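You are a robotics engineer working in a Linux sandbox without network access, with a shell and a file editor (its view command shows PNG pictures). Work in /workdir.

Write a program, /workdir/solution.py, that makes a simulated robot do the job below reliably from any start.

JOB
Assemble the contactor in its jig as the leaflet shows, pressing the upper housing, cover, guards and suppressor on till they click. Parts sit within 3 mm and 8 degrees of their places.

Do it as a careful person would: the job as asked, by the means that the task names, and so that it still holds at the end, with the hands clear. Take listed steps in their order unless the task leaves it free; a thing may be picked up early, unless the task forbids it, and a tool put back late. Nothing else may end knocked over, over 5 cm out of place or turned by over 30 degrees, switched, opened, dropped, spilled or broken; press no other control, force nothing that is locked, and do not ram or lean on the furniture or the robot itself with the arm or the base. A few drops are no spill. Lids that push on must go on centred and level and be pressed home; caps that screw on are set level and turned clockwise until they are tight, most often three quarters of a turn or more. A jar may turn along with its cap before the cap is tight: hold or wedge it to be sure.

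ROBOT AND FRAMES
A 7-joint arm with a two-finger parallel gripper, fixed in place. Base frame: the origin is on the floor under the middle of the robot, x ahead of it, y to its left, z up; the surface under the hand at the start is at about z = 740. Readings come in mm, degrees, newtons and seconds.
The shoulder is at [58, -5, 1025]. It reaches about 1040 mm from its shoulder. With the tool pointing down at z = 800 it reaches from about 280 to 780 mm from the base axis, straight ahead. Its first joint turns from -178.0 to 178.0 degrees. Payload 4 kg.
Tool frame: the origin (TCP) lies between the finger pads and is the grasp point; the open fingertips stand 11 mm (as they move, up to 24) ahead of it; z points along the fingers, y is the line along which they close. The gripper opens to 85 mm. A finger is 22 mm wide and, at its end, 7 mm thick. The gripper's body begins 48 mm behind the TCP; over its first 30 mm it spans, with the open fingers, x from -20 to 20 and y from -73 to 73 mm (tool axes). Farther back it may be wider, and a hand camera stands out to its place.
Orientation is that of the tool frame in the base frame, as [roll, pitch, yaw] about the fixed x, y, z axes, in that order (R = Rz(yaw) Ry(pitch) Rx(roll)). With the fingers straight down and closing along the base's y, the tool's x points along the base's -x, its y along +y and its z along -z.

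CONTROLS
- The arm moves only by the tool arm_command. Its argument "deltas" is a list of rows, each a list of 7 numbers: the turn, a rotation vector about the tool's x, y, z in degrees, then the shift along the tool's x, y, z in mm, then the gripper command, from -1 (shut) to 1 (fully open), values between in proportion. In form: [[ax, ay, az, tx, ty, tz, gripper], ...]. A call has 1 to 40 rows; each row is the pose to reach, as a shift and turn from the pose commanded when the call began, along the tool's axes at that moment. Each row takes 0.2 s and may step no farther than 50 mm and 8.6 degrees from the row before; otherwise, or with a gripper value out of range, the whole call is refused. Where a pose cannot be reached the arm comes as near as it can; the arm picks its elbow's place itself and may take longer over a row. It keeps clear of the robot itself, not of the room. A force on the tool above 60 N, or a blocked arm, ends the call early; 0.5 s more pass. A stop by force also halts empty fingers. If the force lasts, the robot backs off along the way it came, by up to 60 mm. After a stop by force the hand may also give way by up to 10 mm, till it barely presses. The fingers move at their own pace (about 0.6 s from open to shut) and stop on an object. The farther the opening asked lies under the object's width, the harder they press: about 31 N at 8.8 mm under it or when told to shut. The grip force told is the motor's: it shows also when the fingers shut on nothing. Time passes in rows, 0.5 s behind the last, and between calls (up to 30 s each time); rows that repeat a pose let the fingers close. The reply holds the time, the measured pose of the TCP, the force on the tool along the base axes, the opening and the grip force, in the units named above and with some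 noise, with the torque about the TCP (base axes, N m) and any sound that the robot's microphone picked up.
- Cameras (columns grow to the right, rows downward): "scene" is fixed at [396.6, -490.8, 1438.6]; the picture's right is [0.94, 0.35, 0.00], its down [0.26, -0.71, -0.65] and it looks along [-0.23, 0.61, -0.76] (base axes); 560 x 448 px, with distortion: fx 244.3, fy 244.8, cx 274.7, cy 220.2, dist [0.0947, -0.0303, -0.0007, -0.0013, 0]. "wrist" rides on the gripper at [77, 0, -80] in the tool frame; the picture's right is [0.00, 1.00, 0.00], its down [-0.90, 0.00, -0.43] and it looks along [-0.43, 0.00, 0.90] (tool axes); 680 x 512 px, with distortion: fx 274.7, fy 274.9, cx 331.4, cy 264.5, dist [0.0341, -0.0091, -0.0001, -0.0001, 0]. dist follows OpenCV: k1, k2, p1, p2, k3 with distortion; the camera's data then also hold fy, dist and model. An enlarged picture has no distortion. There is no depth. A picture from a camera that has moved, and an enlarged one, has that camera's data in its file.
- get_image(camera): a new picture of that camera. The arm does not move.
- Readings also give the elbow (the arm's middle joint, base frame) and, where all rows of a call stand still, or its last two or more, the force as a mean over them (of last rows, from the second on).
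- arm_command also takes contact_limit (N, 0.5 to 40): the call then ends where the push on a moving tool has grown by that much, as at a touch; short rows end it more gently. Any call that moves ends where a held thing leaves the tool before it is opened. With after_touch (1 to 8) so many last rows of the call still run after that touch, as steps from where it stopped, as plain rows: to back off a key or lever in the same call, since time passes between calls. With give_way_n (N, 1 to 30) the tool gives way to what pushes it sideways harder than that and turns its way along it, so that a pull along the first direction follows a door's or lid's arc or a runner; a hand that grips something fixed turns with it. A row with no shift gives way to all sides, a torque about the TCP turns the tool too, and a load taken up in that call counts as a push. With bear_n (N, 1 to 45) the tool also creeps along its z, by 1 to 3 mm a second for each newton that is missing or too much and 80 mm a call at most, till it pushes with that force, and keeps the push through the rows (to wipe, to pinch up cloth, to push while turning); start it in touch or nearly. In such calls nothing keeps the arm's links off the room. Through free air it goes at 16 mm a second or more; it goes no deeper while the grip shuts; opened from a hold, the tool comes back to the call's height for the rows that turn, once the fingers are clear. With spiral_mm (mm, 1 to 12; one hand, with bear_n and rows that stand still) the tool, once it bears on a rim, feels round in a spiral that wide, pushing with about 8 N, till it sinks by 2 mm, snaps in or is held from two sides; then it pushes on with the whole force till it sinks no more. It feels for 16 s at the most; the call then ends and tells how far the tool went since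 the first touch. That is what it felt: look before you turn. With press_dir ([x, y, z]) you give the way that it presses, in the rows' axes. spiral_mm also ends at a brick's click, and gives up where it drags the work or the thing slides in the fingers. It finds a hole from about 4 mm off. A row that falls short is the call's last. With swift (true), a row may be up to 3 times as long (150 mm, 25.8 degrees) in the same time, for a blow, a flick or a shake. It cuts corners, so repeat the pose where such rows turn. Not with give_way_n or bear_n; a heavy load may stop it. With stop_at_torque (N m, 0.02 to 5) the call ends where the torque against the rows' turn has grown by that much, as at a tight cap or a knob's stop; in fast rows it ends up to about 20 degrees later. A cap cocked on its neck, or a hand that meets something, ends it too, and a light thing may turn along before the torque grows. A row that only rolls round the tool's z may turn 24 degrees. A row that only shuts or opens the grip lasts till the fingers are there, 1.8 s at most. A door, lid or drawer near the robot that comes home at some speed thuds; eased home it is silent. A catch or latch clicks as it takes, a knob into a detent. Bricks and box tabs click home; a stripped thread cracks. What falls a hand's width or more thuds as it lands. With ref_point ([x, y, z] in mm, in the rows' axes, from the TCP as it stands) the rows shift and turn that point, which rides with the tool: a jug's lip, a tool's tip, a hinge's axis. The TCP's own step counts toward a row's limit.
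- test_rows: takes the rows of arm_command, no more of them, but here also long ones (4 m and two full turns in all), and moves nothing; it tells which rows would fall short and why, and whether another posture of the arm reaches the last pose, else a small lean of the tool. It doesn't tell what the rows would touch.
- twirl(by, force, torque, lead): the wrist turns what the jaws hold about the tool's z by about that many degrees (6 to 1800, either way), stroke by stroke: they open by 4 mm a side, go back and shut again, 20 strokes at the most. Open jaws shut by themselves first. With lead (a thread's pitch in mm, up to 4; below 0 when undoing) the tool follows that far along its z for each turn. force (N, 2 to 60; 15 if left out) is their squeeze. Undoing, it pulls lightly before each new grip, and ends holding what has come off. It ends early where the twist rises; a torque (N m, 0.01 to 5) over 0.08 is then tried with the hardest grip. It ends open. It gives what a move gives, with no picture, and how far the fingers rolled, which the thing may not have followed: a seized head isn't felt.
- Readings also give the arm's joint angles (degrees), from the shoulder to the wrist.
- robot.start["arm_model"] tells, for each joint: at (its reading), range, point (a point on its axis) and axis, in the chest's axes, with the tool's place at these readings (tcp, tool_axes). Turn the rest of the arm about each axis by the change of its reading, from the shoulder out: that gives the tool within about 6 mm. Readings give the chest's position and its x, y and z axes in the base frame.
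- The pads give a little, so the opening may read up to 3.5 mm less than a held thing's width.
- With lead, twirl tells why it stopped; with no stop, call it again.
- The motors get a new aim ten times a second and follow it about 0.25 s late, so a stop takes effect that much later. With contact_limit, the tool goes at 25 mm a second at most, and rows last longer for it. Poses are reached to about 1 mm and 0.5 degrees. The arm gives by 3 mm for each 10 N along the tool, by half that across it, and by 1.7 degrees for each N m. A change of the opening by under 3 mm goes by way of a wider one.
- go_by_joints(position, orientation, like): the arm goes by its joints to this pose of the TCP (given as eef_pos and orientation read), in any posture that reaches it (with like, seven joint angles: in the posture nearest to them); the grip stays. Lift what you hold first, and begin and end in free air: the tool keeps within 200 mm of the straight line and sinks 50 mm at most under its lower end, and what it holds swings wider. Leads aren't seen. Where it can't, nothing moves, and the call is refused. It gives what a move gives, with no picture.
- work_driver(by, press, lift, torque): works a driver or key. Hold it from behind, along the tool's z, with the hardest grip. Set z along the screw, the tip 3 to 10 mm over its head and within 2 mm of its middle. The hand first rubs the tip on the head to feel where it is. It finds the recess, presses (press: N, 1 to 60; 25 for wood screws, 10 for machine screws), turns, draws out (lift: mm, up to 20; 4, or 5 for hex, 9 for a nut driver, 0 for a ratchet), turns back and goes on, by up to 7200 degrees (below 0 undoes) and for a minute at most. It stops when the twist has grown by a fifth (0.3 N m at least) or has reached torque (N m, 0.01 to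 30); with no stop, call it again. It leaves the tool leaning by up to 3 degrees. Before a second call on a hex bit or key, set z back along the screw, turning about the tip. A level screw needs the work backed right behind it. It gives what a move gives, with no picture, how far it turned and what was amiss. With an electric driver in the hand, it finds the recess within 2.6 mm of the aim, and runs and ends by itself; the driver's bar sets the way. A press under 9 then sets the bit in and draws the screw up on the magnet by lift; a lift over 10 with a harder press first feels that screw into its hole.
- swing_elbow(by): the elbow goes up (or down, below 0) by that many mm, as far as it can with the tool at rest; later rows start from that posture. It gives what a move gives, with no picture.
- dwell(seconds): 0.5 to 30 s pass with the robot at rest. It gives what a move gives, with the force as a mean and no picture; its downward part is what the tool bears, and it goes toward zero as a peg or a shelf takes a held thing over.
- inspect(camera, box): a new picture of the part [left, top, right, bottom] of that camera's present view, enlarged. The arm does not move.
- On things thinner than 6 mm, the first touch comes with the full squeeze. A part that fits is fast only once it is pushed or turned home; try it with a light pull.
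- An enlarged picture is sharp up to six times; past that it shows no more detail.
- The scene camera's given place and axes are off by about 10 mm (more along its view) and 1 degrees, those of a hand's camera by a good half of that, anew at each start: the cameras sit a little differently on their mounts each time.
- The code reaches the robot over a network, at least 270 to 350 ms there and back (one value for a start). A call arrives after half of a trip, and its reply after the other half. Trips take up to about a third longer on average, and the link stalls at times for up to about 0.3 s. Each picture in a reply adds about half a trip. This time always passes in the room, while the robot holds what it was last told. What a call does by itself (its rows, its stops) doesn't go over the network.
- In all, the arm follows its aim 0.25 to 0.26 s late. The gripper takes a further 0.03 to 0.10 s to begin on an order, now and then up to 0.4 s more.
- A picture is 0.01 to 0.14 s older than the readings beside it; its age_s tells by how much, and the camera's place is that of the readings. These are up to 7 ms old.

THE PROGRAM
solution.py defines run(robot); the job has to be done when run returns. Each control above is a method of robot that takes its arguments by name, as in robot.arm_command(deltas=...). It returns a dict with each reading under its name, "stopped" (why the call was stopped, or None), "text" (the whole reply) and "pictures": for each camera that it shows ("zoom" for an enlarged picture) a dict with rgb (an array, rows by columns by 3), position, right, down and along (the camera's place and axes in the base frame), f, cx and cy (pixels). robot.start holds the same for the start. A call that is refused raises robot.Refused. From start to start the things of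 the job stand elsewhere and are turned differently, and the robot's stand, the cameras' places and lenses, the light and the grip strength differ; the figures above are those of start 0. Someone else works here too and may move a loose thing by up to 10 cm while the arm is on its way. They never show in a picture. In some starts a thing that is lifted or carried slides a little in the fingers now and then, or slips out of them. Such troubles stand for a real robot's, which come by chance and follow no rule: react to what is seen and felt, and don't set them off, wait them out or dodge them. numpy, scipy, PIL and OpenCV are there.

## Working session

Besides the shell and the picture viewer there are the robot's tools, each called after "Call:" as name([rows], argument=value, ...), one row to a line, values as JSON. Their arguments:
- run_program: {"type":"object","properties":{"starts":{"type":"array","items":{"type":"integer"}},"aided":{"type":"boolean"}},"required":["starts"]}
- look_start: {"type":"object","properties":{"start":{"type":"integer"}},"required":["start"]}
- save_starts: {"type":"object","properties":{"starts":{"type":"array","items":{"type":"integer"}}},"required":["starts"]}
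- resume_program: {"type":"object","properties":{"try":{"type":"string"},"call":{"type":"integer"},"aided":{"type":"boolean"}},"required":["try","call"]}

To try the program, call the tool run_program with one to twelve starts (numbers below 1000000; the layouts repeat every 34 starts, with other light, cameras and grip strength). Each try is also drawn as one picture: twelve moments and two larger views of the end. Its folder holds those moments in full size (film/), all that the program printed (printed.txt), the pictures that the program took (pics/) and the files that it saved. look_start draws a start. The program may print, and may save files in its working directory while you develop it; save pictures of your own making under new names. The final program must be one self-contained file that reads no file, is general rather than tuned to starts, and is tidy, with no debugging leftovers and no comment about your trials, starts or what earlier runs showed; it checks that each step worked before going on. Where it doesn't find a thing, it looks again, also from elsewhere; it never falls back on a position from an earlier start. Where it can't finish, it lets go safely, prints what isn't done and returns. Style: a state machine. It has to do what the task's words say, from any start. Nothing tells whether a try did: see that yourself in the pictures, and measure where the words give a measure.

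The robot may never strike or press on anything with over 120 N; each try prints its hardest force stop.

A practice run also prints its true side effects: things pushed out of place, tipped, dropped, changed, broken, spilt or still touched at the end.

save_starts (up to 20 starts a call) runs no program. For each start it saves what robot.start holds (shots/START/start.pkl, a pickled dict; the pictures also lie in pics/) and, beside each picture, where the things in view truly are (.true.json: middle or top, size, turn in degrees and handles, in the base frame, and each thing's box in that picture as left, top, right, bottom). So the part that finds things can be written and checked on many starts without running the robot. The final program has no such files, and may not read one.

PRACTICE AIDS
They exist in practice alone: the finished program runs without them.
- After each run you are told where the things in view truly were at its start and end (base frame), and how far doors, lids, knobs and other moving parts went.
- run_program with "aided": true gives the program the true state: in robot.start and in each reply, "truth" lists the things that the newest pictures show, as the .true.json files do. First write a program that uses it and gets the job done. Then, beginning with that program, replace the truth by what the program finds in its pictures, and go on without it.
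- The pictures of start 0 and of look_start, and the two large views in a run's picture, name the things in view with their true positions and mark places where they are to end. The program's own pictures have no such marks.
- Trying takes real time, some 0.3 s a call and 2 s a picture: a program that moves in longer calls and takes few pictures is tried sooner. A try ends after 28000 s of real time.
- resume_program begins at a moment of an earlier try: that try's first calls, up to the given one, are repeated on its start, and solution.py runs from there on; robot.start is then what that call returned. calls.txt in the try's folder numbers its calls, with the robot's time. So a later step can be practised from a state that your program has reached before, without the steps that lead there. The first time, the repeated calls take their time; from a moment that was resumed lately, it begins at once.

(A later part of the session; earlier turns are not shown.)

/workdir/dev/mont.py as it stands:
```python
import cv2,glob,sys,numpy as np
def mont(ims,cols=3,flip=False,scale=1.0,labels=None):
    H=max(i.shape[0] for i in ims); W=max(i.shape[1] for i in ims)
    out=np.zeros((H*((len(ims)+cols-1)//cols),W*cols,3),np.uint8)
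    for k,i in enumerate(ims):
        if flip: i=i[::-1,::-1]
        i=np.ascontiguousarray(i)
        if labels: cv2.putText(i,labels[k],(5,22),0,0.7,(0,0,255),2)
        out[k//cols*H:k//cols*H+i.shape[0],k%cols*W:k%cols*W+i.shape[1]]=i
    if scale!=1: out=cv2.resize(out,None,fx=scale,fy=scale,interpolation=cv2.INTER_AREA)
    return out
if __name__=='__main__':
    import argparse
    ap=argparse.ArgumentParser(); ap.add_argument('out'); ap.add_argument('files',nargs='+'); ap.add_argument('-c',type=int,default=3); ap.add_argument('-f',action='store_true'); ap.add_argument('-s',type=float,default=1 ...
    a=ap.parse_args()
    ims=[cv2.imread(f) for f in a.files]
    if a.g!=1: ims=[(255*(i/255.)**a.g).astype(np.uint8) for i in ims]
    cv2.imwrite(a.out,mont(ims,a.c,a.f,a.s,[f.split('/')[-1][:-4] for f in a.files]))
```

```bash
cd /workdir/dev && export OMP_NUM_THREADS=1 OPENBLAS_NUM_THREADS=1 && cat > chk48.py <<'E'
import glob,cv2,json,numpy as np,os
from mont import mont
def info(run):
    calls=[l.split() for l in open(f'/workdir/runs/{run}/calls.txt')]
    ins=[int(c[0]) for c in calls if c[3]=='inspect']
    fs=sorted(glob.glob(f'/workdir/runs/{run}/pics/*_zoom.png'),key=lambda f:int(os.path.basename(f).split('_')[0]))
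    print(run,len(ins),len(fs))
    return ins,fs
def load(f): 
    im=cv2.imread(f); return cv2.resize((255*(im/255.)**0.8).astype(np.uint8),(300,226),interpolation=cv2.INTER_AREA)
ims=[];lab=[]
for run,cs in (('045_start1024',(456,496)),('046_start1039',(425,)),('046_start1043',(267,444))):
    ins,fs=info(run)
    for c in cs:
        k=next(i for i,n in enumerate(ins) if n>c)
        for j in range(k-1,k+4):
            ims.append(load(fs[j])); lab.append(f'{run[-4:]} c{ins[j]}')
cv2.imwrite('/workdir/pics/chk48a.png',mont(ims,5,labels=lab))
ins,fs=info('046_start1031')
ims=[cv2.resize(load(f),(170,128),interpolation=cv2.INTER_AREA) for f in fs[17:]]
cv2.imwrite('/workdir/pics/chk48b.png',mont(ims,10,labels=[str(n) for n in ins[17:]]))
E
python chk48.py
```

```text
045_start1024 94 94
046_start1039 94 94
046_start1043 111 111
046_start1031 116 116
```

View /workdir/pics/chk48a.png

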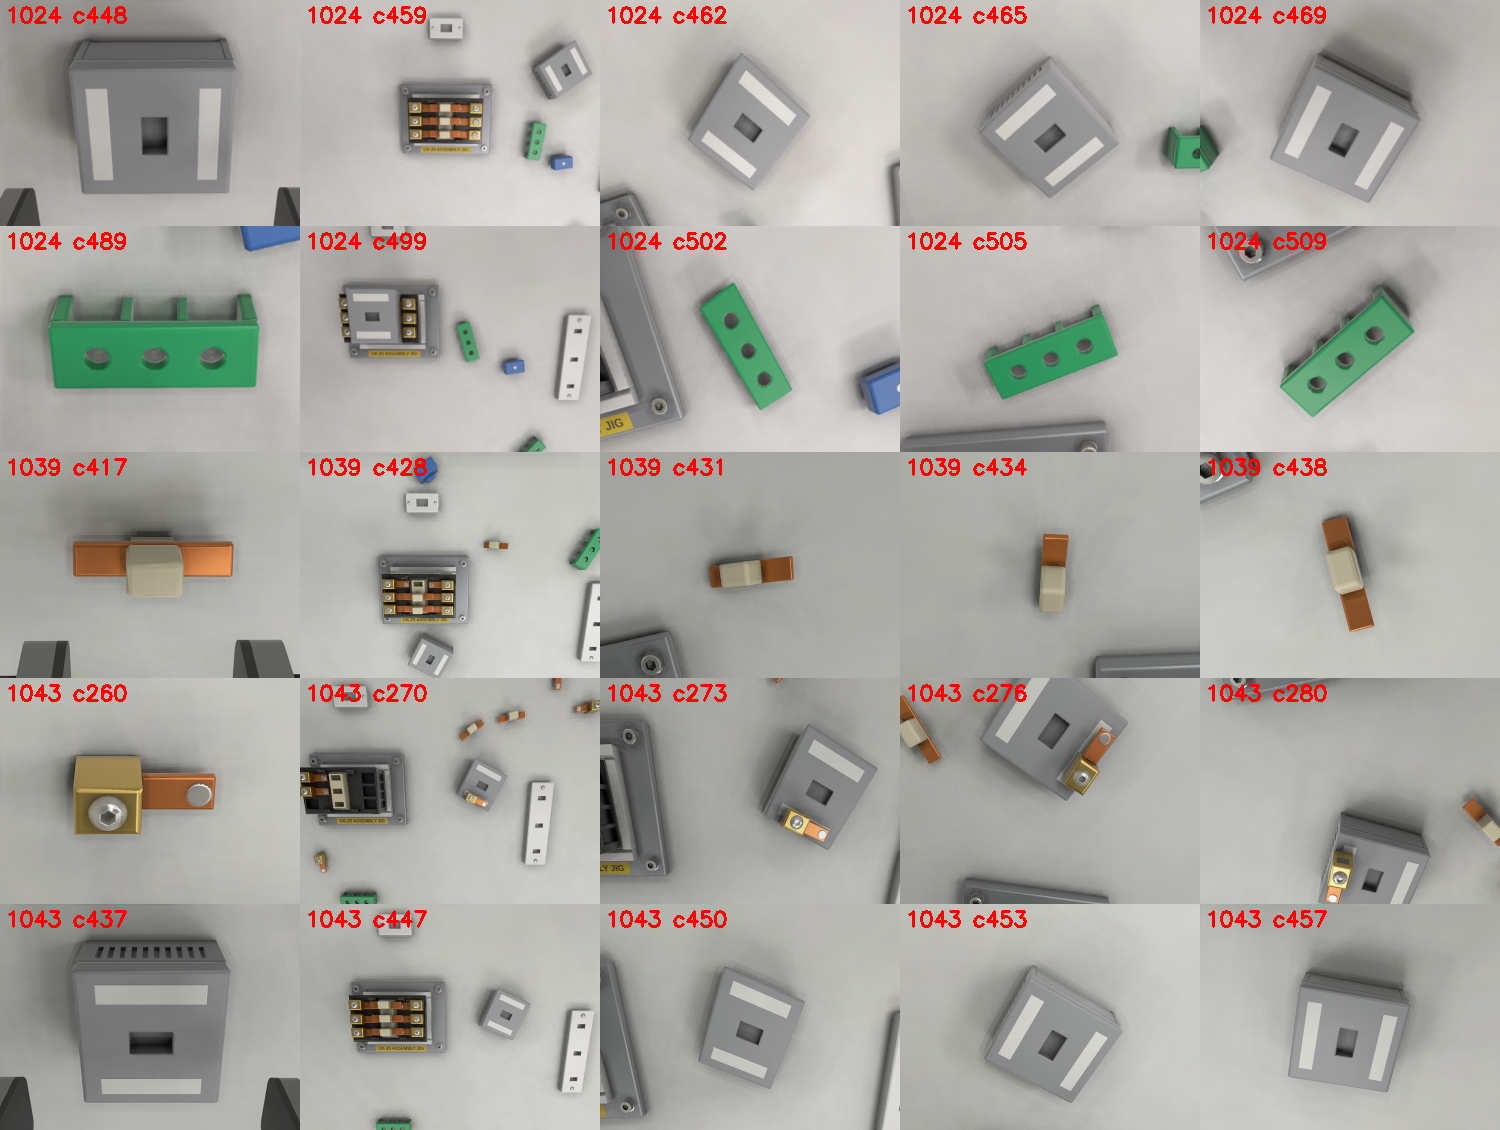

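View /workdir/pics/chk48b.png

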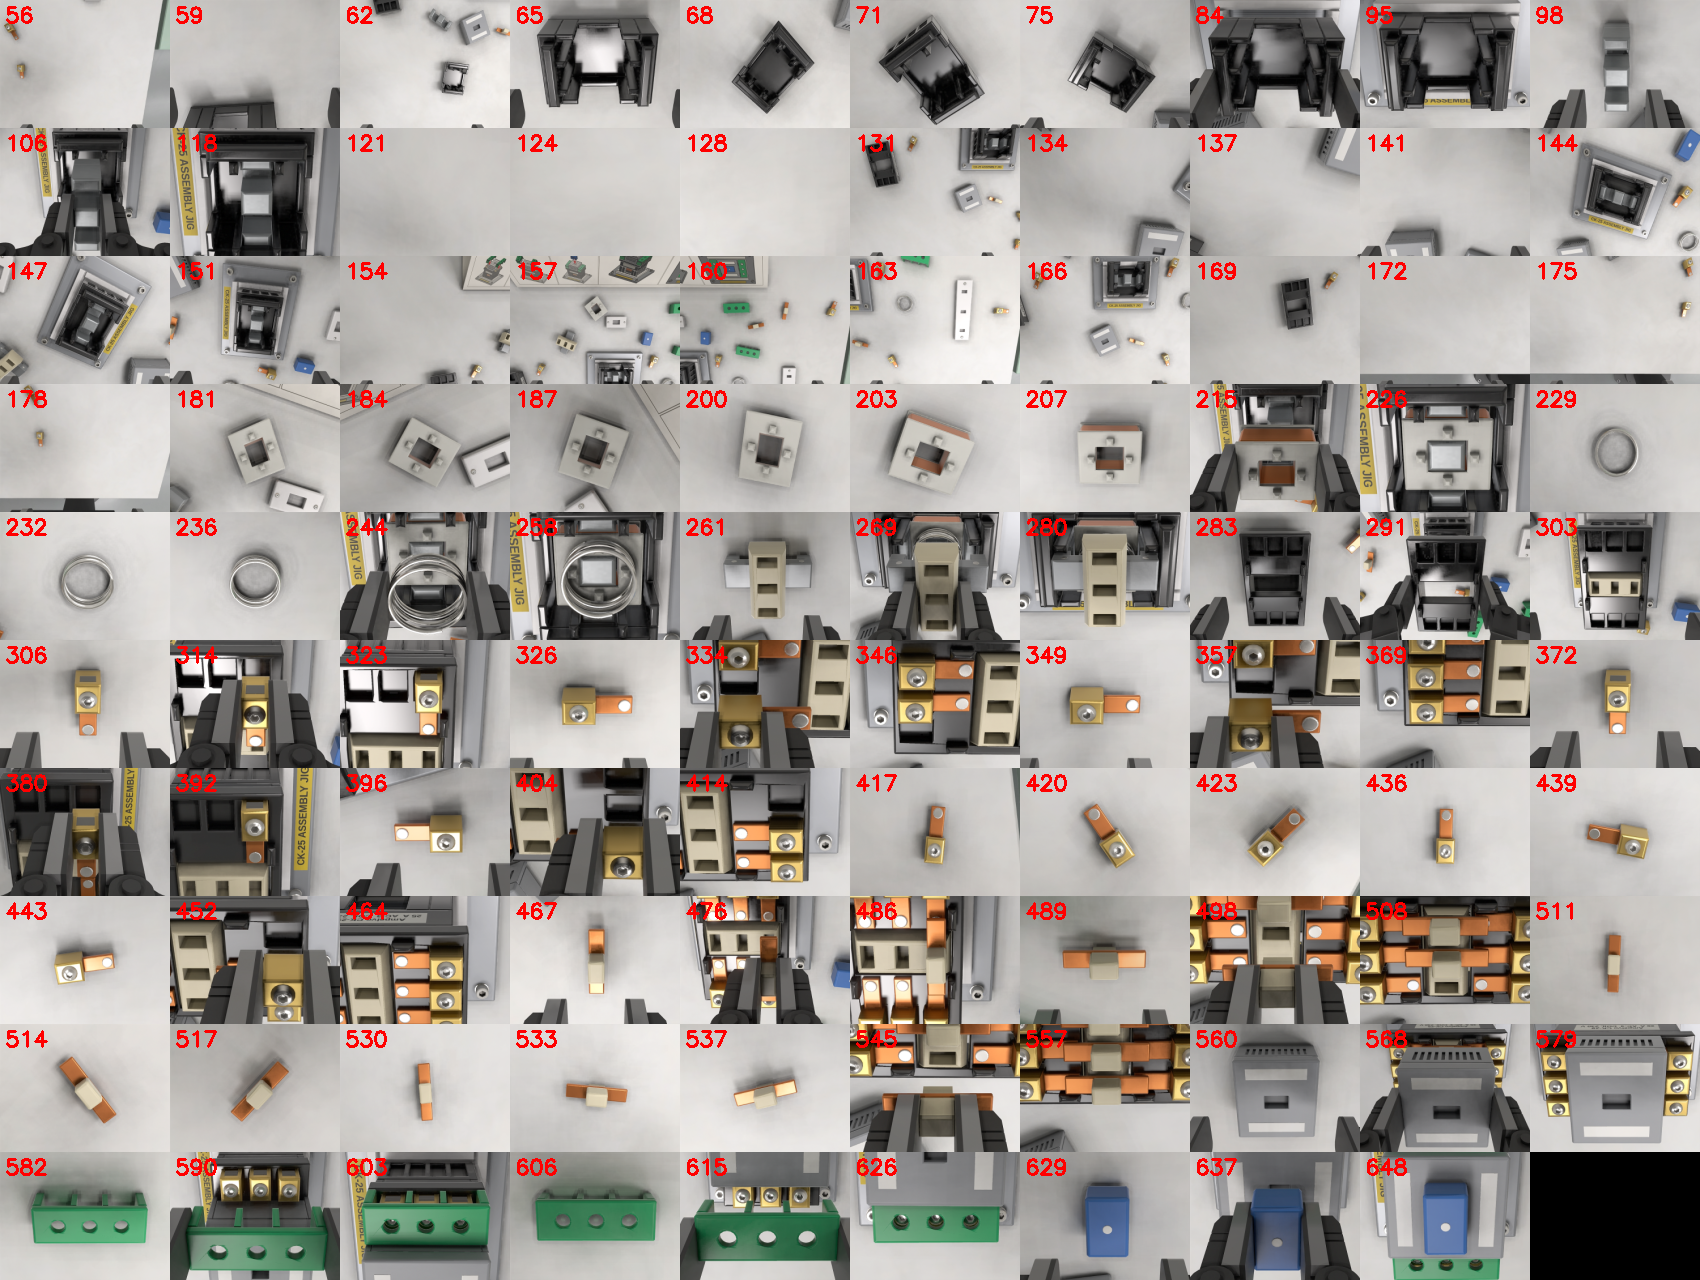

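```bash
cd /workdir && cmp solution.py runs/046_start1047/solution.py && cmp solution.py runs/045_start1037/solution.py && echo "solution.py is the tried version"; grep -n -E "^(import|from) " solution.py; echo ---; grep -n -i -E "open\(|imwrite|imread|np\.load|np\.save|pickle|truth|debug|todo|print\(|trial|start [0-9]|earlier run" solution.py; echo ---; sed -n 1,16p solution.py; cat runs/04[56]_start*/printed.txt | sort | uniq -c
```

```text
solution.py is the tried version
11:import collections
12:import enum
13:import functools
14:import itertools
15:import math
16:from dataclasses import dataclass
18:import cv2
19:import numpy as np
20:from numpy.lib.stride_tricks import sliding_window_view
21:from scipy.optimize import least_squares
22:from scipy.spatial import ConvexHull, KDTree
23:from scipy.spatial.transform import Rotation
---
2008:        print('The contactor is assembled.' if fast else 'All parts are in place, but a catch was not heard to take.')
2015:        print(f'Stopped: {self.reason}. Not put in:', ', '.join(f'{n} x {name}' for name, n in left.items()))
---
"""Assemble the CK-25 contactor in its jig, in the order of the leaflet.

Every part is known by a small model of blocks. The hand camera is calibrated on the jig, and
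parts are found and measured by fitting the edges of their models to its pictures. A planner picks
grasps that are free both where a part lies and where it goes, and sets a part down in between if
it has to be righted or brought nearer. A state machine (class Job) takes each part from the
table to its seat and checks every step by sight and by touch.

Lengths are in mm, angles in degrees, forces in newtons. Poses are 4 x 4 matrices.
"""
import collections
import enum
import functools
import itertools
import math
from dataclasses import dataclass
     10 The contactor is assembled.
```

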